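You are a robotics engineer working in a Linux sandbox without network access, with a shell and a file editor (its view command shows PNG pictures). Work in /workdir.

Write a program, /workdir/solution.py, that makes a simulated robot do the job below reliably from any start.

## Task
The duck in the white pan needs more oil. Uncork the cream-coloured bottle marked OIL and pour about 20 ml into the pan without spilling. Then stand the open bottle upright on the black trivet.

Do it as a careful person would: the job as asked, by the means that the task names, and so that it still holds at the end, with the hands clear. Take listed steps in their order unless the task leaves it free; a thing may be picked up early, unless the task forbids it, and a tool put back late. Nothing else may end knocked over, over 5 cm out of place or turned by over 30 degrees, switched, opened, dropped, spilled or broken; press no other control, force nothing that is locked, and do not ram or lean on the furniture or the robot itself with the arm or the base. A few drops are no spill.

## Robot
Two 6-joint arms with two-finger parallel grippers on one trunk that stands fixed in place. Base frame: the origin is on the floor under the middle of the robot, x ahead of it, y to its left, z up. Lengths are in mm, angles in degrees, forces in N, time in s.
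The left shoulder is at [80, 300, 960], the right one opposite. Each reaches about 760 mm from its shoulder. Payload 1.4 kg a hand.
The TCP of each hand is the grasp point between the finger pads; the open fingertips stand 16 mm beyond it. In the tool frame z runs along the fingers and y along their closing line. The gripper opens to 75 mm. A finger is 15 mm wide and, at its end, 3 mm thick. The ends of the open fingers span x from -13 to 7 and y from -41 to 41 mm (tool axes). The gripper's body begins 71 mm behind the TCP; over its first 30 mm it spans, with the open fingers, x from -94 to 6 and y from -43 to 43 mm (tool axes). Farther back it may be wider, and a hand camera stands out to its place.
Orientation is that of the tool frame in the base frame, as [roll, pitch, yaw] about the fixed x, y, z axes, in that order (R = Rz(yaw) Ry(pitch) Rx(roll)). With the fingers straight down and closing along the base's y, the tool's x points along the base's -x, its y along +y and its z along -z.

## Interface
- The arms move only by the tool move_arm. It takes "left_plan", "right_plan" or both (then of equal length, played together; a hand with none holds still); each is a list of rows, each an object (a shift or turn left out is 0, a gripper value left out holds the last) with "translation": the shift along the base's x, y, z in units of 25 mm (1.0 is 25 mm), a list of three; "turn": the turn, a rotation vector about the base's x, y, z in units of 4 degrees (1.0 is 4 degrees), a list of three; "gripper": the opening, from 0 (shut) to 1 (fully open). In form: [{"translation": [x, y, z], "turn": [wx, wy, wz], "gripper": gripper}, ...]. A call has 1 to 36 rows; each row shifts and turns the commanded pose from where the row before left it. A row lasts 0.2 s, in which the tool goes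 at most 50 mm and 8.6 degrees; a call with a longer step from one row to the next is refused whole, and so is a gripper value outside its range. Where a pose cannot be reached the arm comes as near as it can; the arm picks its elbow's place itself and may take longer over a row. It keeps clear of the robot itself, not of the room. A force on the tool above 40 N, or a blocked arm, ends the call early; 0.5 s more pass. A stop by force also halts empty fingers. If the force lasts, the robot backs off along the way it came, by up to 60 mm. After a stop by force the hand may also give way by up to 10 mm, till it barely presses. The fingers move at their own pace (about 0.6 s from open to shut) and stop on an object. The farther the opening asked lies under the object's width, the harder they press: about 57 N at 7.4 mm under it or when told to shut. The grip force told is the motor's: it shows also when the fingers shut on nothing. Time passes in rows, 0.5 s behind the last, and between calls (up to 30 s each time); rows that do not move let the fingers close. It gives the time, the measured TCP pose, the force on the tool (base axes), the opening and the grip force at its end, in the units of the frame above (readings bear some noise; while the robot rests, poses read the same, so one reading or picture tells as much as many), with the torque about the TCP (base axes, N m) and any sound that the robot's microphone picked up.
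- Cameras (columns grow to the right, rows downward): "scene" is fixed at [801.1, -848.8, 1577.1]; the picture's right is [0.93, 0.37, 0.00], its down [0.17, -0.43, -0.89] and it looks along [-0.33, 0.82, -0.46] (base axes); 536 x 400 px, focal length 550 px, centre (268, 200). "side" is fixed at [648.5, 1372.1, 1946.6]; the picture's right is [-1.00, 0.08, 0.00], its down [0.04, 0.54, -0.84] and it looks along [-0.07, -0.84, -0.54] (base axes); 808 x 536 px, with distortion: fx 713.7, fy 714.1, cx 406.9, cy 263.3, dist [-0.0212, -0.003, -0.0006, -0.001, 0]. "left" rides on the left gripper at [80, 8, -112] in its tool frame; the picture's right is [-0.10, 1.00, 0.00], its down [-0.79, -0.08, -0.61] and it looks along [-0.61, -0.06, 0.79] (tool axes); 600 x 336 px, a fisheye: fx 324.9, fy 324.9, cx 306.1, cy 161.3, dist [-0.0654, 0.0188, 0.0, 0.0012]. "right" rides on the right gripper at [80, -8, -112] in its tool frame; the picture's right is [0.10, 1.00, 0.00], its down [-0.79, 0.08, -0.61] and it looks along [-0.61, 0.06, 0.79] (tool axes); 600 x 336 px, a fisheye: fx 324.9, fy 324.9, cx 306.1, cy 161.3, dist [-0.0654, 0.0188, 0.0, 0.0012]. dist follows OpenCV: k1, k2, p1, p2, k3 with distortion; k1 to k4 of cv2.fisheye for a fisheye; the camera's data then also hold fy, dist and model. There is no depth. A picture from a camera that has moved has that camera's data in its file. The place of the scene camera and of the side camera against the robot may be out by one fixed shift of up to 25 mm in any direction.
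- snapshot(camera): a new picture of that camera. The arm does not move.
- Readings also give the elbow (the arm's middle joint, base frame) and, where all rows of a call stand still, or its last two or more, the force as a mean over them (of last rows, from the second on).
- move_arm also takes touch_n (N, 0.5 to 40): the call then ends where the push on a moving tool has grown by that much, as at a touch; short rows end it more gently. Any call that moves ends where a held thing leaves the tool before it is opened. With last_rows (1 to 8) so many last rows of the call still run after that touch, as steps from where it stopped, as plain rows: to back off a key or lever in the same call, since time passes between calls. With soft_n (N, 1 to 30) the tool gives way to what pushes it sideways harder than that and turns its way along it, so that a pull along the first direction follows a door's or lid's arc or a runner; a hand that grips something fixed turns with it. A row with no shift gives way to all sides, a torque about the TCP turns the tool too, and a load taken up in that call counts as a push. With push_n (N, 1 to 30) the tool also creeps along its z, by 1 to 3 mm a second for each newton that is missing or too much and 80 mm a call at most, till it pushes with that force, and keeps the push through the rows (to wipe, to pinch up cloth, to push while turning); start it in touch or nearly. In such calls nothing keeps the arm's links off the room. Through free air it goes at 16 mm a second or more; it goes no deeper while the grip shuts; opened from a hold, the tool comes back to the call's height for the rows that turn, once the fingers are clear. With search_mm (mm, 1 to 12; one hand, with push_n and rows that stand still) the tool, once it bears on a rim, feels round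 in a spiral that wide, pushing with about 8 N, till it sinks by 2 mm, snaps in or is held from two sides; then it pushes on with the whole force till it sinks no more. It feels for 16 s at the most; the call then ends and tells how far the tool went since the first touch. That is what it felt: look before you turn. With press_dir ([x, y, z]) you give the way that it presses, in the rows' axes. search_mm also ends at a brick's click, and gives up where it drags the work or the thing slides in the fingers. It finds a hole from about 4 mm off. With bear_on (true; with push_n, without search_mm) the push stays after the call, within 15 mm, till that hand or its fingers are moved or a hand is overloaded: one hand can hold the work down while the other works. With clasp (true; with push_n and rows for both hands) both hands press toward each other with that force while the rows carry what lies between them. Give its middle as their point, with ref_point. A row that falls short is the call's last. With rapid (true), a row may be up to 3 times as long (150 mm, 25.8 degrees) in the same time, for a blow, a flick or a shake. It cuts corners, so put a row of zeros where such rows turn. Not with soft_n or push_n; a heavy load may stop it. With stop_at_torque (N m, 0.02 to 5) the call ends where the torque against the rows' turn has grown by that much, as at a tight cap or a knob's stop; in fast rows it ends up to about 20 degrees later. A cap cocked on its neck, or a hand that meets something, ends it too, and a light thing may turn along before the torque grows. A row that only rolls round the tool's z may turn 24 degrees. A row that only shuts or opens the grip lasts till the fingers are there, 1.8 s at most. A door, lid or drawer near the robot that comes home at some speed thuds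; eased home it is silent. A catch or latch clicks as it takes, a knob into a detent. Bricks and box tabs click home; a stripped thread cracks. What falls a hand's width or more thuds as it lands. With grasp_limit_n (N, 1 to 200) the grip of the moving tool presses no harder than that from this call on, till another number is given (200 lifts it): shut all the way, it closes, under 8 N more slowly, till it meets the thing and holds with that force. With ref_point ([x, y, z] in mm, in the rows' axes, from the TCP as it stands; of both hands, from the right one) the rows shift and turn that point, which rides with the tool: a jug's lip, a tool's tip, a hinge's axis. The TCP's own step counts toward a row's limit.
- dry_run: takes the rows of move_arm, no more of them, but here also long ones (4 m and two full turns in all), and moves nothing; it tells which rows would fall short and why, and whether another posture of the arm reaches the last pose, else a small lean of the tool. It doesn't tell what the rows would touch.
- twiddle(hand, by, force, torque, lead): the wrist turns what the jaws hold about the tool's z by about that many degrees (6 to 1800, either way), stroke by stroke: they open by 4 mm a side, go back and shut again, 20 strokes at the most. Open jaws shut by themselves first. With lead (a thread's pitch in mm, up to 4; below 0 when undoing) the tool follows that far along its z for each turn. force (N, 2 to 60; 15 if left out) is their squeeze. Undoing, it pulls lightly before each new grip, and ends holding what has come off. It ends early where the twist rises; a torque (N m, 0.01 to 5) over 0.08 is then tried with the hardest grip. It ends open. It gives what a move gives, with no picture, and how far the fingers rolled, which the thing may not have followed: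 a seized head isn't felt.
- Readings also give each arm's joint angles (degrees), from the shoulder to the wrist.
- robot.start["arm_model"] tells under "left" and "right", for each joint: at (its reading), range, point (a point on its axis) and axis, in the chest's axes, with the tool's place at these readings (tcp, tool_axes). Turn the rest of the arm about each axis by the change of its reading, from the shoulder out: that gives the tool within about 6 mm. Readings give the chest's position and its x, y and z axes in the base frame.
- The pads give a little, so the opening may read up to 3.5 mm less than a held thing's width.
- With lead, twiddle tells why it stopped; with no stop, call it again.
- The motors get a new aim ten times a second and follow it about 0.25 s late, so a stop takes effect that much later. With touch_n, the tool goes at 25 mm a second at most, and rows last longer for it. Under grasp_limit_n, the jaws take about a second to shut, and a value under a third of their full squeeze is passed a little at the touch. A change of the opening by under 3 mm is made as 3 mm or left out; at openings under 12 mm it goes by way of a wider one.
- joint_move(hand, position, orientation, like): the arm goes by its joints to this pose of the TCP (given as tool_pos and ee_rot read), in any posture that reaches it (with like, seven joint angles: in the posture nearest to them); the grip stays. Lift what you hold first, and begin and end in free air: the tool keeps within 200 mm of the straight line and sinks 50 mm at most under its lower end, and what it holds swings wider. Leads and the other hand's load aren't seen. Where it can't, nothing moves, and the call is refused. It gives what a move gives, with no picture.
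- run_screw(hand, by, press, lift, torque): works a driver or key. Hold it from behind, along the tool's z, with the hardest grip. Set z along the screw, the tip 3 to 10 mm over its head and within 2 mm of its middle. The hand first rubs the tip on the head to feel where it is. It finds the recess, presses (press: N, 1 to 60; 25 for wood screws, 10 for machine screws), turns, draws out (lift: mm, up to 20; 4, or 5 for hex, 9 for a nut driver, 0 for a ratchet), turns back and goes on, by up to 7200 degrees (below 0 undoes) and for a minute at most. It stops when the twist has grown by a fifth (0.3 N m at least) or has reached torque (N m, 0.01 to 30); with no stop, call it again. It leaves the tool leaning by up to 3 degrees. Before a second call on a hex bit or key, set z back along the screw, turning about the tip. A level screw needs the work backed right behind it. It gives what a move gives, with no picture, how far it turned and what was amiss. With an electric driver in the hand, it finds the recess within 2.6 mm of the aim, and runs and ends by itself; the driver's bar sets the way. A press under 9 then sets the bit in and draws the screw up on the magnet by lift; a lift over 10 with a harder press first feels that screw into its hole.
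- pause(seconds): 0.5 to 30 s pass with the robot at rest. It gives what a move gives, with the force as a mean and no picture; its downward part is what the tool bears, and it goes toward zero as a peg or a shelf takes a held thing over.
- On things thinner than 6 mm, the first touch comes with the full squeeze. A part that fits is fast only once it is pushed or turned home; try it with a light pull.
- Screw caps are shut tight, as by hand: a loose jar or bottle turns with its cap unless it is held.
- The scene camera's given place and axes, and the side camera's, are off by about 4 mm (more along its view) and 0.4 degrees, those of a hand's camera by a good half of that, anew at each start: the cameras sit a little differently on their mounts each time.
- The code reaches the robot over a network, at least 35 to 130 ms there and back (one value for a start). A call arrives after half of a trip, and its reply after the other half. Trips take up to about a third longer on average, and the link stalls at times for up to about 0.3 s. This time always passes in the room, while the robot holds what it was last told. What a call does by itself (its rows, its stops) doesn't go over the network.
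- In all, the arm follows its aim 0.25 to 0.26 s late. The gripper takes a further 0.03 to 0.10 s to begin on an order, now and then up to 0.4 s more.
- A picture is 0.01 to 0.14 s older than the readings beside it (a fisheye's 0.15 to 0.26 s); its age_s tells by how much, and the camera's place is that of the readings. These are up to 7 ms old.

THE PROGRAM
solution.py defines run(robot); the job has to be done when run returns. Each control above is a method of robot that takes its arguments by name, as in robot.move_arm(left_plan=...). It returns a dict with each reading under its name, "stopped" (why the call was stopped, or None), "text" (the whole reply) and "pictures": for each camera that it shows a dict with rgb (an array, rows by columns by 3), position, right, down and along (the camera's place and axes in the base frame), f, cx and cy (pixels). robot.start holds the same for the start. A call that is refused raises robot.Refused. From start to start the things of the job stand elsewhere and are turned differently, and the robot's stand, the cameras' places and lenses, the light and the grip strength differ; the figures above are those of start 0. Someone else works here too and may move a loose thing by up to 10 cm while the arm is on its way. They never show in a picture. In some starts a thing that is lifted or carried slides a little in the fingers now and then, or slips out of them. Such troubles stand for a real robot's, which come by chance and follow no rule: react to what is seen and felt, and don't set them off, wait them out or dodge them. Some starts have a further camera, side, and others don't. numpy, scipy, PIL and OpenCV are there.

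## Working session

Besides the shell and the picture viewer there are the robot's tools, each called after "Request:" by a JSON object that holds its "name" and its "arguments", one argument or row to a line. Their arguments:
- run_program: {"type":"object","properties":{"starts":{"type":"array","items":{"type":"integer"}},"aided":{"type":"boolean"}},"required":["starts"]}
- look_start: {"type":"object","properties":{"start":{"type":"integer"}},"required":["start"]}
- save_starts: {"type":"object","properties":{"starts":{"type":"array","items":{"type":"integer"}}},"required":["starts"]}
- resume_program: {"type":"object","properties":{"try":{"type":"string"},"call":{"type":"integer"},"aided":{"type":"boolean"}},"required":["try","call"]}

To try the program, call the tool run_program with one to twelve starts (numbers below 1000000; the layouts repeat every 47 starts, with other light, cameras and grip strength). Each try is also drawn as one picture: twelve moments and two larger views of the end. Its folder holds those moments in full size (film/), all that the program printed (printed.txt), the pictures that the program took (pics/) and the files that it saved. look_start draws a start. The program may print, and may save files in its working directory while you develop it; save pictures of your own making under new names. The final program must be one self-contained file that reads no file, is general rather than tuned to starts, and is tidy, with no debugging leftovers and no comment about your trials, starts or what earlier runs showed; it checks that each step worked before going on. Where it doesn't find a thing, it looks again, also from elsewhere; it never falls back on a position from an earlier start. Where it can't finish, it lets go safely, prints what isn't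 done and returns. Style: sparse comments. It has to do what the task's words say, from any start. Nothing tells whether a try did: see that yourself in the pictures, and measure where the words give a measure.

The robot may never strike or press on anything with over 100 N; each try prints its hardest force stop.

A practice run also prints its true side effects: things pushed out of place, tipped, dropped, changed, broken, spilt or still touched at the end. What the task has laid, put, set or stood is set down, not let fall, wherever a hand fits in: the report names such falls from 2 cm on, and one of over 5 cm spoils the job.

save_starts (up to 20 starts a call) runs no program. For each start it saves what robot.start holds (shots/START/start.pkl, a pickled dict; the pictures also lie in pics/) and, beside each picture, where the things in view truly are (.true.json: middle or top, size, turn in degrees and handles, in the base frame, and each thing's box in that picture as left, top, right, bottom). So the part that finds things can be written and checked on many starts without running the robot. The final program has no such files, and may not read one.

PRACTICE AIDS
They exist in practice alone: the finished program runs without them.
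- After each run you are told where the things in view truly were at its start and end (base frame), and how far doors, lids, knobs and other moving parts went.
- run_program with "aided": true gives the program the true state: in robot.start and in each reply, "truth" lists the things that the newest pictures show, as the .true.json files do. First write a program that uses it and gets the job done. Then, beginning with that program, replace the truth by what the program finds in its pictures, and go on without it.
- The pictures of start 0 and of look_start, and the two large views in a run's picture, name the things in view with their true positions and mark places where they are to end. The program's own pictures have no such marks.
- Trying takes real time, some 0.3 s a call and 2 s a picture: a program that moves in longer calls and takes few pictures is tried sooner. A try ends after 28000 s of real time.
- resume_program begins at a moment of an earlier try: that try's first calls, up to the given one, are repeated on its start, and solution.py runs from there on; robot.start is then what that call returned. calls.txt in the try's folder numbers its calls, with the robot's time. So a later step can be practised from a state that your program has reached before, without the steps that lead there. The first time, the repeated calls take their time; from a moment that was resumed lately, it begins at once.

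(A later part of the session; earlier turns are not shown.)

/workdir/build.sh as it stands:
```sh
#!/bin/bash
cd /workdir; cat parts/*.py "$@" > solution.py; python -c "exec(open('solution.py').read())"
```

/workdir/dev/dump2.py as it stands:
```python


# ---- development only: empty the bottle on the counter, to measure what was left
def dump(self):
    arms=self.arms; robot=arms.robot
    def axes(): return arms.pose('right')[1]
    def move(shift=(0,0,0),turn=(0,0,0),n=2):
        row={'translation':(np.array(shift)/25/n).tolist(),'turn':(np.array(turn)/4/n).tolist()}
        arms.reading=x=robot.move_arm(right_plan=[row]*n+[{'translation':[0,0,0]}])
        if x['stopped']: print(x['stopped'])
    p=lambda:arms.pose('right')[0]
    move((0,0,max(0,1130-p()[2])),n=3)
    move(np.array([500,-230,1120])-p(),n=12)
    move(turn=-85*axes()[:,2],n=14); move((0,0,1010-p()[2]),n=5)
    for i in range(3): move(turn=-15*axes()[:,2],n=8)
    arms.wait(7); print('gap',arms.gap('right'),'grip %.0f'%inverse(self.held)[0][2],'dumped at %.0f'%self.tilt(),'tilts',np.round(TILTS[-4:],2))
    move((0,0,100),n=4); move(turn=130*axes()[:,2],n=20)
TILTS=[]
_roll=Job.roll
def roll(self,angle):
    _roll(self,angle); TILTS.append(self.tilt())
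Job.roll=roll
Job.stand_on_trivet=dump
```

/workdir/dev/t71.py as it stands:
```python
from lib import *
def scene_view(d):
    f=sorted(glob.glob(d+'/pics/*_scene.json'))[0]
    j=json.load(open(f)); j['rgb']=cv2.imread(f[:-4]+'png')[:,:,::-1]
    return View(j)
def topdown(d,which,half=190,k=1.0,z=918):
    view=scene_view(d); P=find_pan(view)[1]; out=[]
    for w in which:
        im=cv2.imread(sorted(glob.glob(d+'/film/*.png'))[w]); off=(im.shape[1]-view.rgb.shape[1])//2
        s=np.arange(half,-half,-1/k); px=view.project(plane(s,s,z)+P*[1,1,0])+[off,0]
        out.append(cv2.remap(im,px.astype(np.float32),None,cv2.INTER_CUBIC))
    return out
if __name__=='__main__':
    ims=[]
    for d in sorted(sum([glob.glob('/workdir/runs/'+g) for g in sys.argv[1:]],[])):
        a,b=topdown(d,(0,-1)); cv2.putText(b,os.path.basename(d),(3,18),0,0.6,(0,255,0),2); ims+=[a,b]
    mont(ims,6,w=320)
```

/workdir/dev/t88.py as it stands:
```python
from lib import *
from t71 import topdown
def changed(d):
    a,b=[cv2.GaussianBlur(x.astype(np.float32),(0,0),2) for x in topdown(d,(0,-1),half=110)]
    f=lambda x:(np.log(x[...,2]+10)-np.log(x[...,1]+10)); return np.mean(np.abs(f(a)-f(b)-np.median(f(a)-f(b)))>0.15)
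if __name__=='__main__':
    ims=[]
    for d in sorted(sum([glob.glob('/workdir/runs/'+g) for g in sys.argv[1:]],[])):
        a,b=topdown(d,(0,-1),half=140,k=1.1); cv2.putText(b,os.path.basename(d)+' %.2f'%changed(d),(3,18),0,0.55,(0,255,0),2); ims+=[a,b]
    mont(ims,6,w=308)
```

Request:
{"name": "run_program", "arguments": {
  "starts": [1045,1046,1047,1048,1049,1050,1051,1052,1053,1054]
}}

```text
start 1045: the program ran to its end; ended at 191 s after 249 calls; force stops 0; side effects: spilled 82 ml or g; oil is still touched; something was spilt; picture: runs/105_start1045/film.png
truly, at the start (base frame, mm): oil bottle middle [402.0, -116.0, 976.0], turned -17.0 degrees; shallow casserole pan middle [770.0, -160.0, 934.0], turned -90.0 degrees; trivet top [435.0, 53.0, 918.0], turned 162.0 degrees; trivet middle [435.0, 53.0, 909.0], turned 162.0 degrees; cork stopper middle [402.0, -116.0, 1055.0], turned -17.0 degrees; steel mixing bowl middle [715.0, 350.0, 950.0], turned -90.0 degrees; top drawer unit drawer middle [640.0, 300.0, 777.0], slid to 0.0 (shut 0.0, open 635.0); right zone key middle [624.0, -300.0, 905.0], slid to -0.0 (shut 0.0, open 2.0)
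truly, at the end (base frame, mm): oil bottle middle [497.0, -227.0, 1098.0], turned -2.0 degrees; shallow casserole pan middle [770.0, -160.0, 934.0], turned -90.0 degrees; trivet top [435.0, 53.0, 918.0], turned 162.0 degrees; middle zone key middle [624.0, -245.0, 905.0], slid to -0.0 (shut 0.0, open 2.0); left zone key middle [624.0, -190.0, 905.0], slid to -0.0 (shut 0.0, open 2.0); right zone key middle [624.0, -300.0, 905.0], slid to -0.0 (shut 0.0, open 2.0); duck piece middle [671.0, -190.0, 921.0], turned -121.0 degrees; plus key middle [624.0, -125.0, 905.0], slid to -0.0 (shut 0.0, open 2.0); duck piece middle [680.0, -240.0, 921.0], turned -90.0 degrees; cork stopper middle [462.0, 269.0, 913.0], turned 174.0 degrees; duck piece middle [688.0, -161.0, 925.0], turned 41.0 degrees; duck piece middle [693.0, -193.0, 924.0], turned -86.0 degrees; duck piece middle [704.0, -258.0, 924.0], turned -90.0 degrees; minus key middle [624.0, -85.0, 905.0], slid to -0.0 (shut 0.0, open 2.0); trivet middle [435.0, 53.0, 909.0], turned 162.0 degrees; duck piece middle [668.0, -96.0, 924.0], turned -90.0 degrees
truly, parts that move: top drawer unit drawer slides from 0 (shut) to 635 (open) mm: 0 at the start, 0 to 0 on the way, 0 at the end; right zone key slides from 0 (shut) to 2 (open) mm: -0 at the start, -0 to -0 on the way, -0 at the end; left zone key slides from 0 (shut) to 2 (open) mm: -0 at the start, -0 to -0 on the way, -0 at the end; middle zone key slides from 0 (shut) to 2 (open) mm: -0 at the start, -0 to -0 on the way, -0 at the end; plus key slides from 0 (shut) to 2 (open) mm: -0 at the start, -0 to -0 on the way, -0 at the end; minus key slides from 0 (shut) to 2 (open) mm: -0 at the start, -0 to -0 on the way, -0 at the end; hob power key slides from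 0 (shut) to 2 (open) mm: -0 at the start, -0 to -0 on the way, -0 at the end
gap 42.5 grip 87 dumped at 115 tilts [85.   85.48 85.97 90.21]

start 1046: the program ran to its end; ended at 179 s after 243 calls; force stops 0; side effects: spilled 83 ml or g; oil is still touched; something was spilt; picture: runs/105_start1046/film.png
truly, at the start (base frame, mm): oil bottle middle [441.0, -158.0, 976.0], turned -95.0 degrees; shallow casserole pan middle [770.0, -60.0, 934.0], turned -90.0 degrees; trivet top [456.0, 154.0, 918.0], turned 66.0 degrees; trivet middle [456.0, 154.0, 909.0], turned 66.0 degrees; cork stopper middle [441.0, -158.0, 1055.0], turned -95.0 degrees; top drawer unit drawer middle [640.0, 400.0, 777.0], slid to 0.0 (shut 0.0, open 635.0); slotted turner middle [758.0, 267.0, 916.0], turned -2.0 degrees; steel mixing bowl middle [715.0, 450.0, 950.0], turned -90.0 degrees
truly, at the end (base frame, mm): oil bottle middle [490.0, -224.0, 1097.0], turned -82.0 degrees; shallow casserole pan middle [770.0, -60.0, 934.0], turned -90.0 degrees; trivet top [456.0, 154.0, 918.0], turned 66.0 degrees; right zone key middle [624.0, -200.0, 905.0], slid to -0.0 (shut 0.0, open 2.0); middle zone key middle [624.0, -145.0, 905.0], slid to -0.0 (shut 0.0, open 2.0); trivet middle [456.0, 154.0, 909.0], turned 66.0 degrees; left zone key middle [624.0, -90.0, 905.0], slid to -0.0 (shut 0.0, open 2.0); cork stopper middle [485.0, 359.0, 913.0], turned 98.0 degrees; duck piece middle [690.0, -137.0, 926.0], turned -52.0 degrees; duck piece middle [683.0, -111.0, 918.0], turned -93.0 degrees; duck piece middle [665.0, -83.0, 923.0], turned -101.0 degrees; duck piece middle [717.0, -116.0, 925.0], turned -163.0 degrees; duck piece middle [704.0, -90.0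, 923.0], turned -12.0 degrees; plus key middle [624.0, -25.0, 905.0], slid to -0.0 (shut 0.0, open 2.0); duck piece middle [738.0, -144.0, 924.0], turned 61.0 degrees; duck piece middle [690.0, -57.0, 919.0], turned -83.0 degrees
truly, parts that move: top drawer unit drawer slides from 0 (shut) to 635 (open) mm: 0 at the start, 0 to 0 on the way, 0 at the end; right zone key slides from 0 (shut) to 2 (open) mm: -0 at the start, -0 to -0 on the way, -0 at the end; middle zone key slides from 0 (shut) to 2 (open) mm: -0 at the start, -0 to -0 on the way, -0 at the end; left zone key slides from 0 (shut) to 2 (open) mm: -0 at the start, -0 to -0 on the way, -0 at the end; plus key slides from 0 (shut) to 2 (open) mm: -0 at the start, -0 to -0 on the way, -0 at the end; minus key slides from 0 (shut) to 2 (open) mm: -0 at the start, -0 to -0 on the way, -0 at the end; hob power key slides from 0 (shut) to 2 (open) mm: -0 at the start, -0 to -0 on the way, -0 at the end
gap 48.4 grip 92 dumped at 111 tilts [83.86 84.52 84.81 89.34]

start 1047: the program ran to its end; ended at 180 s after 264 calls; force stops 0; side effects: spilled 64 ml or g; oil is still touched; something was spilt; picture: runs/105_start1047/film.png
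truly, at the start (base frame, mm): oil bottle middle [420.0, -153.0, 976.0], turned 134.0 degrees; shallow casserole pan middle [770.0, -160.0, 934.0], turned -90.0 degrees; trivet top [429.0, 84.0, 918.0], turned -65.0 degrees; trivet middle [429.0, 84.0, 909.0], turned -65.0 degrees; cork stopper middle [420.0, -153.0, 1055.0], turned 134.0 degrees; steel mixing bowl middle [715.0, 350.0, 950.0], turned -90.0 degrees; top drawer unit drawer middle [640.0, 300.0, 777.0], slid to 0.0 (shut 0.0, open 635.0); right zone key middle [624.0, -300.0, 905.0], slid to -0.0 (shut 0.0, open 2.0)
truly, at the end (base frame, mm): oil bottle middle [500.0, -229.0, 1091.0], turned 86.0 degrees; shallow casserole pan middle [770.0, -160.0, 934.0], turned -90.0 degrees; trivet top [429.0, 84.0, 918.0], turned -65.0 degrees; middle zone key middle [624.0, -245.0, 905.0], slid to -0.0 (shut 0.0, open 2.0); left zone key middle [624.0, -190.0, 905.0], slid to -0.0 (shut 0.0, open 2.0); right zone key middle [624.0, -300.0, 905.0], slid to -0.0 (shut 0.0, open 2.0); duck piece middle [665.0, -186.0, 921.0], turned -90.0 degrees; plus key middle [624.0, -125.0, 905.0], slid to -0.0 (shut 0.0, open 2.0); duck piece middle [680.0, -240.0, 921.0], turned -90.0 degrees; duck piece middle [690.0, -204.0, 923.0], turned -90.0 degrees; duck piece middle [685.0, -157.0, 919.0], turned -90.0 degrees; duck piece middle [704.0, -258.0, 924.0], turned -90.0 degrees; minus key middle [624.0, -85.0, 905.0], slid to -0.0 (shut 0.0, open 2.0); duck piece middle [704.0, -220.0, 920.0], turned -90.0 degrees; cork stopper middle [443.0, 283.0, 913.0], turned -94.0 degrees; duck piece middle [668.0, -96.0, 924.0], turned -90.0 degrees
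truly, parts that move: top drawer unit drawer slides from 0 (shut) to 635 (open) mm: 0 at the start, 0 to 0 on the way, 0 at the end; right zone key slides from 0 (shut) to 2 (open) mm: -0 at the start, -0 to -0 on the way, -0 at the end; middle zone key slides from 0 (shut) to 2 (open) mm: -0 at the start, -0 to -0 on the way, -0 at the end; left zone key slides from 0 (shut) to 2 (open) mm: -0 at the start, -0 to -0 on the way, -0 at the end; plus key slides from 0 (shut) to 2 (open) mm: -0 at the start, -0 to -0 on the way, -0 at the end; minus key slides from 0 (shut) to 2 (open) mm: -0 at the start, -0 to -0 on the way, -0 at the end; hob power key slides from 0 (shut) to 2 (open) mm: -0 at the start, -0 to -0 on the way, -0 at the end
gap 48.4 grip 84 dumped at 112 tilts [85.29 85.61 86.34 90.84]

start 1048: the program ran to its end; ended at 184 s after 255 calls; force stops 0; side effects: spilled 70 ml or g; oil is still touched; something was spilt; picture: runs/105_start1048/film.png
truly, at the start (base frame, mm): oil bottle middle [543.0, -238.0, 976.0], turned -144.0 degrees; shallow casserole pan middle [770.0, -160.0, 934.0], turned -90.0 degrees; trivet top [429.0, 104.0, 918.0], turned 174.0 degrees; trivet middle [429.0, 104.0, 909.0], turned 174.0 degrees; cork stopper middle [543.0, -238.0, 1055.0], turned -144.0 degrees; steel mixing bowl middle [715.0, 350.0, 950.0], turned -90.0 degrees; top drawer unit drawer middle [640.0, 300.0, 777.0], slid to 0.0 (shut 0.0, open 635.0); right zone key middle [624.0, -300.0, 905.0], slid to -0.0 (shut 0.0, open 2.0)
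truly, at the end (base frame, mm): oil bottle middle [497.0, -229.0, 1092.0], turned 180.0 degrees; shallow casserole pan middle [770.0, -160.0, 934.0], turned -90.0 degrees; trivet top [429.0, 104.0, 918.0], turned 174.0 degrees; middle zone key middle [624.0, -245.0, 905.0], slid to -0.0 (shut 0.0, open 2.0); left zone key middle [624.0, -190.0, 905.0], slid to -0.0 (shut 0.0, open 2.0); right zone key middle [624.0, -300.0, 905.0], slid to -0.0 (shut 0.0, open 2.0); duck piece middle [665.0, -186.0, 921.0], turned -90.0 degrees; plus key middle [624.0, -125.0, 905.0], slid to -0.0 (shut 0.0, open 2.0); duck piece middle [680.0, -240.0, 921.0], turned -90.0 degrees; duck piece middle [690.0, -204.0, 923.0], turned -90.0 degrees; duck piece middle [685.0, -157.0, 919.0], turned -90.0 degrees; duck piece middle [704.0, -258.0, 924.0], turned -90.0 degrees; minus key middle [624.0, -85.0, 905.0], slid to -0.0 (shut 0.0, open 2.0); duck piece middle [704.0, -220.0, 920.0], turned -90.0 degrees; duck piece middle [668.0, -96.0, 924.0], turned -90.0 degrees; duck piece middle [709.0, -173.0, 918.0], turned -90.0 degrees
truly, parts that move: top drawer unit drawer slides from 0 (shut) to 635 (open) mm: 0 at the start, 0 to 0 on the way, 0 at the end; right zone key slides from 0 (shut) to 2 (open) mm: -0 at the start, -0 to -0 on the way, -0 at the end; middle zone key slides from 0 (shut) to 2 (open) mm: -0 at the start, -0 to -0 on the way, -0 at the end; left zone key slides from 0 (shut) to 2 (open) mm: -0 at the start, -0 to -0 on the way, -0 at the end; plus key slides from 0 (shut) to 2 (open) mm: -0 at the start, -0 to -0 on the way, -0 at the end; minus key slides from 0 (shut) to 2 (open) mm: -0 at the start, -0 to -0 on the way, -0 at the end; hob power key slides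 from 0 (shut) to 2 (open) mm: -0 at the start, -0 to -0 on the way, -0 at the end
gap 42.6 grip 84 dumped at 114 tilts [84.78 85.56 85.72 90.23]

start 1049: the program ran to its end; ended at 176 s after 250 calls; force stops 0; side effects: spilled 70 ml or g; oil is still touched; something was spilt; picture: runs/105_start1049/film.png
truly, at the start (base frame, mm): oil bottle middle [439.0, -269.0, 976.0], turned 136.0 degrees; shallow casserole pan middle [820.0, -210.0, 934.0], turned -90.0 degrees; trivet top [453.0, -52.0, 918.0], turned -6.0 degrees; cork stopper middle [439.0, -269.0, 1055.0], turned 136.0 degrees; trivet middle [453.0, -52.0, 909.0], turned -6.0 degrees; right zone key middle [674.0, -350.0, 905.0], slid to -0.0 (shut 0.0, open 2.0); middle zone key middle [674.0, -295.0, 905.0], slid to -0.0 (shut 0.0, open 2.0); top drawer unit drawer middle [690.0, 250.0, 777.0], slid to 0.0 (shut 0.0, open 635.0); left zone key middle [674.0, -240.0, 905.0], slid to -0.0 (shut 0.0, open 2.0); top pan drawer unit pan drawer middle [689.0, -450.0, 776.0], slid to 0.0 (shut 0.0, open 635.0); plus key middle [674.0, -175.0, 905.0], slid to -0.0 (shut 0.0, open 2.0); duck piece middle [715.0, -236.0, 921.0], turned -90.0 degrees; duck piece middle [730.0, -290.0, 921.0], turned -90.0 degrees; minus key middle [674.0, -135.0, 905.0], slid to -0.0 (shut 0.0, open 2.0)
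truly, at the end (base frame, mm): oil bottle middle [504.0, -230.0, 1082.0], turned 86.0 degrees; shallow casserole pan middle [820.0, -210.0, 934.0], turned -90.0 degrees; trivet top [453.0, -52.0, 918.0], turned -6.0 degrees; trivet middle [453.0, -52.0, 909.0], turned -6.0 degrees; plus key middle [674.0, -175.0, 905.0], slid to -0.0 (shut 0.0, open 2.0); middle zone key middle [674.0, -295.0, 905.0], slid to -0.0 (shut 0.0, open 2.0); cork stopper middle [469.0, 176.0, 911.0], turned -108.0 degrees; minus key middle [674.0, -135.0, 905.0], slid to -0.0 (shut 0.0, open 2.0); duck piece middle [715.0, -236.0, 921.0], turned -90.0 degrees; right zone key middle [674.0, -350.0, 905.0], slid to -0.0 (shut 0.0, open 2.0); duck piece middle [718.0, -146.0, 924.0], turned -90.0 degrees; duck piece middle [735.0, -207.0, 919.0], turned -90.0 degrees; hob power key middle [674.0, -90.0, 905.0], slid to -0.0 (shut 0.0, open 2.0); duck piece middle [730.0, -290.0, 921.0], turned -90.0 degrees; duck piece middle [740.0, -254.0, 923.0], turned -90.0 degrees; duck piece middle [741.0, -144.0, 920.0], turned -90.0 degrees
truly, parts that move: right zone key slides from 0 (shut) to 2 (open) mm: -0 at the start, -0 to -0 on the way, -0 at the end; middle zone key slides from 0 (shut) to 2 (open) mm: -0 at the start, -0 to -0 on the way, -0 at the end; top drawer unit drawer slides from 0 (shut) to 635 (open) mm: 0 at the start, 0 to 0 on the way, 0 at the end; left zone key slides from 0 (shut) to 2 (open) mm: -0 at the start, -0 to -0 on the way, -0 at the end; top pan drawer unit pan drawer slides from 0 (shut) to 635 (open) mm: 0 at the start, 0 to 0 on the way, 0 at the end; plus key slides from 0 (shut) to 2 (open) mm: -0 at the start, -0 to -0 on the way, -0 at the end; minus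 key slides from 0 (shut) to 2 (open) mm: -0 at the start, -0 to -0 on the way, -0 at the end; hob power key slides from 0 (shut) to 2 (open) mm: -0 at the start, -0 to -0 on the way, -0 at the end
gap 48.3 grip 84 dumped at 115 tilts [84.32 84.78 85.17 89.13]

start 1050: the program ran to its end; ended at 194 s after 287 calls; force stops 0; side effects: spilled 73 ml or g; oil is still touched; something was spilt; picture: runs/105_start1050/film.png
truly, at the start (base frame, mm): oil bottle middle [502.0, -92.0, 976.0], turned 103.0 degrees; shallow casserole pan middle [770.0, -60.0, 934.0], turned -90.0 degrees; trivet top [438.0, 88.0, 918.0], turned -78.0 degrees; trivet middle [438.0, 88.0, 909.0], turned -78.0 degrees; hob power key middle [624.0, 60.0, 905.0], slid to -0.0 (shut 0.0, open 2.0); top drawer unit drawer middle [640.0, 400.0, 777.0], slid to 0.0 (shut 0.0, open 635.0); slotted turner middle [758.0, 267.0, 916.0], turned -2.0 degrees; cork stopper middle [502.0, -92.0, 1055.0], turned 103.0 degrees; steel mixing bowl middle [715.0, 450.0, 950.0], turned -90.0 degrees; minus key middle [624.0, 15.0, 905.0], slid to -0.0 (shut 0.0, open 2.0)
truly, at the end (base frame, mm): oil bottle middle [493.0, -227.0, 1099.0], turned 99.0 degrees; shallow casserole pan middle [770.0, -60.0, 934.0], turned -90.0 degrees; trivet top [438.0, 88.0, 918.0], turned -78.0 degrees; right zone key middle [624.0, -200.0, 905.0], slid to -0.0 (shut 0.0, open 2.0); middle zone key middle [624.0, -145.0, 905.0], slid to -0.0 (shut 0.0, open 2.0); cork stopper middle [450.0, 281.0, 913.0], turned -91.0 degrees; left zone key middle [624.0, -90.0, 905.0], slid to -0.0 (shut 0.0, open 2.0); duck piece middle [680.0, -140.0, 921.0], turned -90.0 degrees; trivet middle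 [438.0, 88.0, 909.0], turned -78.0 degrees; duck piece middle [704.0, -158.0, 924.0], turned -90.0 degrees; duck piece middle [665.0, -86.0, 921.0], turned -90.0 degrees; duck piece middle [690.0, -104.0, 923.0], turned -90.0 degrees; duck piece middle [720.0, -168.0, 921.0], turned -90.0 degrees; duck piece middle [704.0, -120.0, 920.0], turned -90.0 degrees; duck piece middle [728.0, -144.0, 922.0], turned -90.0 degrees; plus key middle [624.0, -25.0, 905.0], slid to -0.0 (shut 0.0, open 2.0)
truly, parts that move: hob power key slides from 0 (shut) to 2 (open) mm: -0 at the start, -0 to -0 on the way, -0 at the end; top drawer unit drawer slides from 0 (shut) to 635 (open) mm: 0 at the start, 0 to 0 on the way, 0 at the end; minus key slides from 0 (shut) to 2 (open) mm: -0 at the start, -0 to -0 on the way, -0 at the end; right zone key slides from 0 (shut) to 2 (open) mm: -0 at the start, -0 to -0 on the way, -0 at the end; middle zone key slides from 0 (shut) to 2 (open) mm: -0 at the start, -0 to -0 on the way, -0 at the end; left zone key slides from 0 (shut) to 2 (open) mm: -0 at the start, -0 to -0 on the way, -0 at the end; plus key slides from 0 (shut) to 2 (open) mm: -0 at the start, -0 to -0 on the way, -0 at the end
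gap 48.4 grip 88 dumped at 113 tilts [87.52 87.92 88.45 92.97]

start 1051: the program ran to its end; ended at 203 s after 261 calls; force stops 0; side effects: spilled 73 ml or g; oil is still touched; something was spilt; picture: runs/105_start1051/film.png
truly, at the start (base frame, mm): oil bottle middle [417.0, -194.0, 976.0], turned -1.0 degrees; shallow casserole pan middle [770.0, -160.0, 934.0], turned -90.0 degrees; trivet top [423.0, 123.0, 918.0], turned -148.0 degrees; trivet middle [423.0, 123.0, 909.0], turned -148.0 degrees; cork stopper middle [417.0, -194.0, 1055.0], turned -1.0 degrees; steel mixing bowl middle [715.0, 350.0, 950.0], turned -90.0 degrees; top drawer unit drawer middle [640.0, 300.0, 777.0], slid to 0.0 (shut 0.0, open 635.0); right zone key middle [624.0, -300.0, 905.0], slid to -0.0 (shut 0.0, open 2.0)
truly, at the end (base frame, mm): oil bottle middle [491.0, -224.0, 1107.0], turned -1.0 degrees; shallow casserole pan middle [770.0, -160.0, 934.0], turned -90.0 degrees; trivet top [423.0, 123.0, 918.0], turned -148.0 degrees; middle zone key middle [624.0, -245.0, 905.0], slid to -0.0 (shut 0.0, open 2.0); left zone key middle [624.0, -190.0, 905.0], slid to -0.0 (shut 0.0, open 2.0); right zone key middle [624.0, -300.0, 905.0], slid to -0.0 (shut 0.0, open 2.0); duck piece middle [665.0, -186.0, 921.0], turned -90.0 degrees; plus key middle [624.0, -125.0, 905.0], slid to -0.0 (shut 0.0, open 2.0); duck piece middle [680.0, -240.0, 921.0], turned -90.0 degrees; duck piece middle [690.0, -204.0, 923.0], turned -90.0 degrees; duck piece middle [685.0, -157.0, 919.0], turned -90.0 degrees; minus key middle [624.0, -85.0, 905.0], slid to -0.0 (shut 0.0, open 2.0); cork stopper middle [430.0, 326.0, 913.0], turned -176.0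 degrees; duck piece middle [704.0, -258.0, 924.0], turned -90.0 degrees; trivet middle [423.0, 123.0, 909.0], turned -148.0 degrees; duck piece middle [668.0, -96.0, 924.0], turned -90.0 degrees
truly, parts that move: top drawer unit drawer slides from 0 (shut) to 635 (open) mm: 0 at the start, 0 to 0 on the way, 0 at the end; right zone key slides from 0 (shut) to 2 (open) mm: -0 at the start, -0 to -0 on the way, -0 at the end; left zone key slides from 0 (shut) to 2 (open) mm: -0 at the start, -0 to -0 on the way, -0 at the end; middle zone key slides from 0 (shut) to 2 (open) mm: -0 at the start, -0 to -0 on the way, -0 at the end; plus key slides from 0 (shut) to 2 (open) mm: -0 at the start, -0 to -0 on the way, -0 at the end; minus key slides from 0 (shut) to 2 (open) mm: -0 at the start, -0 to -0 on the way, -0 at the end; hob power key slides from 0 (shut) to 2 (open) mm: -0 at the start, -0 to -0 on the way, -0 at the end
gap 42.6 grip 85 dumped at 114 tilts [85.11 85.39 86.18 90.56]

start 1052: the program ran to its end; ended at 194 s after 276 calls; force stops 0; side effects: spilled 56 ml or g; oil is still touched; something was spilt; picture: runs/105_start1052/film.png
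truly, at the start (base frame, mm): oil bottle middle [389.0, -152.0, 976.0], turned -60.0 degrees; shallow casserole pan middle [770.0, -60.0, 934.0], turned -90.0 degrees; trivet top [436.0, 58.0, 918.0], turned -11.0 degrees; trivet middle [436.0, 58.0, 909.0], turned -11.0 degrees; cork stopper middle [389.0, -152.0, 1055.0], turned -60.0 degrees; hob power key middle [624.0, 60.0, 905.0], slid to -0.0 (shut 0.0, open 2.0); top drawer unit drawer middle [640.0, 400.0, 777.0], slid to 0.0 (shut 0.0, open 635.0); slotted turner middle [758.0, 267.0, 916.0], turned -2.0 degrees; steel mixing bowl middle [715.0, 450.0, 950.0], turned -90.0 degrees; minus key middle [624.0, 15.0, 905.0], slid to -0.0 (shut 0.0, open 2.0)
truly, at the end (base frame, mm): oil bottle middle [497.0, -226.0, 1105.0], turned -84.0 degrees; shallow casserole pan middle [770.0, -60.0, 934.0], turned -90.0 degrees; trivet top [436.0, 58.0, 918.0], turned -11.0 degrees; right zone key middle [624.0, -200.0, 905.0], slid to -0.0 (shut 0.0, open 2.0); middle zone key middle [624.0, -145.0, 905.0], slid to -0.0 (shut 0.0, open 2.0); cork stopper middle [454.0, 268.0, 913.0], turned 85.0 degrees; left zone key middle [624.0, -90.0, 905.0], slid to -0.0 (shut 0.0, open 2.0); duck piece middle [680.0, -140.0, 921.0], turned -90.0 degrees; duck piece middle [704.0, -158.0, 924.0], turned -90.0 degrees; duck piece middle [665.0, -86.0, 921.0], turned -90.0 degrees; trivet middle [436.0, 58.0, 909.0], turned -11.0 degrees; duck piece middle [690.0, -104.0, 923.0], turned -90.0 degrees; duck piece middle [720.0, -168.0, 921.0], turned -90.0 degrees; duck piece middle [704.0, -120.0, 920.0], turned -90.0 degrees; duck piece middle [728.0, -144.0, 922.0], turned -90.0 degrees; plus key middle [624.0, -25.0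, 905.0], slid to -0.0 (shut 0.0, open 2.0)
truly, parts that move: hob power key slides from 0 (shut) to 2 (open) mm: -0 at the start, -0 to -0 on the way, -0 at the end; top drawer unit drawer slides from 0 (shut) to 635 (open) mm: 0 at the start, 0 to 0 on the way, 0 at the end; minus key slides from 0 (shut) to 2 (open) mm: -0 at the start, -0 to -0 on the way, -0 at the end; right zone key slides from 0 (shut) to 2 (open) mm: -0 at the start, -0 to -0 on the way, -0 at the end; middle zone key slides from 0 (shut) to 2 (open) mm: -0 at the start, -0 to -0 on the way, -0 at the end; left zone key slides from 0 (shut) to 2 (open) mm: -0 at the start, -0 to -0 on the way, -0 at the end; plus key slides from 0 (shut) to 2 (open) mm: -0 at the start, -0 to -0 on the way, -0 at the end
gap 48.5 grip 83 dumped at 110 tilts [87.97 87.97 88.63 93.08]

start 1053: the program ran to its end; ended at 184 s after 258 calls; force stops 0; side effects: spilled 70 ml or g; oil is still touched; something was spilt; picture: runs/105_start1053/film.png
truly, at the start (base frame, mm): oil bottle middle [534.0, -78.0, 976.0], turned 120.0 degrees; shallow casserole pan middle [770.0, -10.0, 934.0], turned -90.0 degrees; trivet top [422.0, 168.0, 918.0], turned 48.0 degrees; trivet middle [422.0, 168.0, 909.0], turned 48.0 degrees; hob power key middle [624.0, 110.0, 905.0], slid to -0.0 (shut 0.0, open 2.0); minus key middle [624.0, 65.0, 905.0], slid to -0.0 (shut 0.0, open 2.0); slotted turner middle [758.0, 317.0, 916.0], turned -2.0 degrees; plus key middle [624.0, 25.0, 905.0], slid to -0.0 (shut 0.0, open 2.0); cork stopper middle [534.0, -78.0, 1055.0], turned 120.0 degrees; top drawer unit drawer middle [640.0, 450.0, 777.0], slid to 0.0 (shut 0.0, open 635.0)
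truly, at the end (base frame, mm): oil bottle middle [496.0, -221.0, 1095.0], turned 100.0 degrees; shallow casserole pan middle [770.0, -10.0, 934.0], turned -90.0 degrees; trivet top [422.0, 168.0, 918.0], turned 48.0 degrees; right zone key middle [624.0, -150.0, 905.0], slid to -0.0 (shut 0.0, open 2.0); trivet middle [422.0, 168.0, 909.0], turned 48.0 degrees; middle zone key middle [624.0, -95.0, 905.0], slid to -0.0 (shut 0.0, open 2.0); cork stopper middle [449.0, 384.0, 913.0], turned -72.0 degrees; duck piece middle [680.0, -90.0, 921.0], turned -90.0 degrees; duck piece middle [704.0, -108.0, 924.0], turned -90.0 degrees; left zone key middle [624.0, -40.0, 905.0], slid to -0.0 (shut 0.0, open 2.0); duck piece middle [720.0, -118.0, 921.0], turned -90.0 degrees; duck piece middle [665.0, -36.0, 921.0], turned -90.0 degrees; duck piece middle [690.0, -54.0, 923.0], turned -90.0 degrees; duck piece middle [704.0, -70.0, 920.0], turned -90.0 degrees; spoon rest middle [743.0, -225.0, 915.0], turned -89.0 degrees; duck piece middle [728.0, -94.0, 922.0], turned -90.0 degrees
truly, parts that move: hob power key slides from 0 (shut) to 2 (open) mm: -0 at the start, -0 to -0 on the way, -0 at the end; minus key slides from 0 (shut) to 2 (open) mm: -0 at the start, -0 to -0 on the way, -0 at the end; plus key slides from 0 (shut) to 2 (open) mm: -0 at the start, -0 to -0 on the way, -0 at the end; top drawer unit drawer slides from 0 (shut) to 635 (open) mm: 0 at the start, 0 to 0 on the way, 0 at the end; right zone key slides from 0 (shut) to 2 (open) mm: -0 at the start, -0 to -0 on the way, -0 at the end; middle zone key slides from 0 (shut) to 2 (open) mm: -0 at the start, -0 to -0 on the way, -0 at the end; left zone key slides from 0 (shut) to 2 (open) mm: -0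 at the start, -0 to -0 on the way, -0 at the end; top pan drawer unit pan drawer slides from 0 (shut) to 635 (open) mm: 0 at the start, 0 to 0 on the way, 0 at the end
gap 48.5 grip 91 dumped at 107 tilts [84.95 85.61 85.9  90.23]

start 1054: the program ran to its end; ended at 218 s after 317 calls; force stops 0; side effects: spilled 58 ml or g; oil is still touched; something was spilt; picture: runs/105_start1054/film.png
truly, at the start (base frame, mm): oil bottle middle [399.0, -190.0, 976.0], turned -111.0 degrees; shallow casserole pan middle [770.0, -160.0, 934.0], turned -90.0 degrees; trivet top [448.0, 140.0, 918.0], turned -170.0 degrees; trivet middle [448.0, 140.0, 909.0], turned -170.0 degrees; cork stopper middle [399.0, -190.0, 1055.0], turned -111.0 degrees; top drawer unit drawer middle [640.0, 300.0, 777.0], slid to 0.0 (shut 0.0, open 635.0); steel mixing bowl middle [715.0, 350.0, 950.0], turned -90.0 degrees; right zone key middle [624.0, -300.0, 905.0], slid to -0.0 (shut 0.0, open 2.0)
truly, at the end (base frame, mm): oil bottle middle [491.0, -224.0, 1101.0], turned -90.0 degrees; shallow casserole pan middle [770.0, -160.0, 934.0], turned -90.0 degrees; trivet top [448.0, 140.0, 918.0], turned -170.0 degrees; middle zone key middle [624.0, -245.0, 905.0], slid to -0.0 (shut 0.0, open 2.0); left zone key middle [624.0, -190.0, 905.0], slid to -0.0 (shut 0.0, open 2.0); right zone key middle [624.0, -300.0, 905.0], slid to -0.0 (shut 0.0, open 2.0); duck piece middle [665.0, -186.0, 921.0], turned -90.0 degrees; plus key middle [624.0, -125.0, 905.0], slid to -0.0 (shut 0.0, open 2.0); duck piece middle [680.0, -240.0, 921.0], turned -90.0 degrees; duck piece middle [690.0, -204.0, 923.0], turned -90.0 degrees; duck piece middle [685.0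, -157.0, 919.0], turned -90.0 degrees; minus key middle [624.0, -85.0, 905.0], slid to -0.0 (shut 0.0, open 2.0); duck piece middle [704.0, -258.0, 924.0], turned -90.0 degrees; duck piece middle [668.0, -96.0, 924.0], turned -90.0 degrees; duck piece middle [704.0, -220.0, 920.0], turned -90.0 degrees; cork stopper middle [449.0, 345.0, 913.0], turned 93.0 degrees
truly, parts that move: top drawer unit drawer slides from 0 (shut) to 635 (open) mm: 0 at the start, 0 to 0 on the way, 0 at the end; right zone key slides from 0 (shut) to 2 (open) mm: -0 at the start, -0 to -0 on the way, -0 at the end; middle zone key slides from 0 (shut) to 2 (open) mm: -0 at the start, -0 to -0 on the way, -0 at the end; left zone key slides from 0 (shut) to 2 (open) mm: -0 at the start, -0 to -0 on the way, -0 at the end; plus key slides from 0 (shut) to 2 (open) mm: -0 at the start, -0 to -0 on the way, -0 at the end; minus key slides from 0 (shut) to 2 (open) mm: -0 at the start, -0 to -0 on the way, -0 at the end; hob power key slides from 0 (shut) to 2 (open) mm: -0 at the start, -0 to -0 on the way, -0 at the end
gap 48.3 grip 89 dumped at 116 tilts [88.5  88.68 89.62 93.64]
```

```bash
cd /workdir; echo "run105 left after pour: 1045 82, 1046 83, 1047 64, 1048 70, 1049 70, 1050 73, 1051 73, 1052 56, 1053 70, 1054 58" >> dev/doses.txt; ./build.sh dev/dump2.py dev/total.py; tail -3 solution.py; cd dev; python t88.py '105*'
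```

```text
Job.roll=roll
Job.stand_on_trivet=dump
Job.pour=lambda self: self.secure()
```

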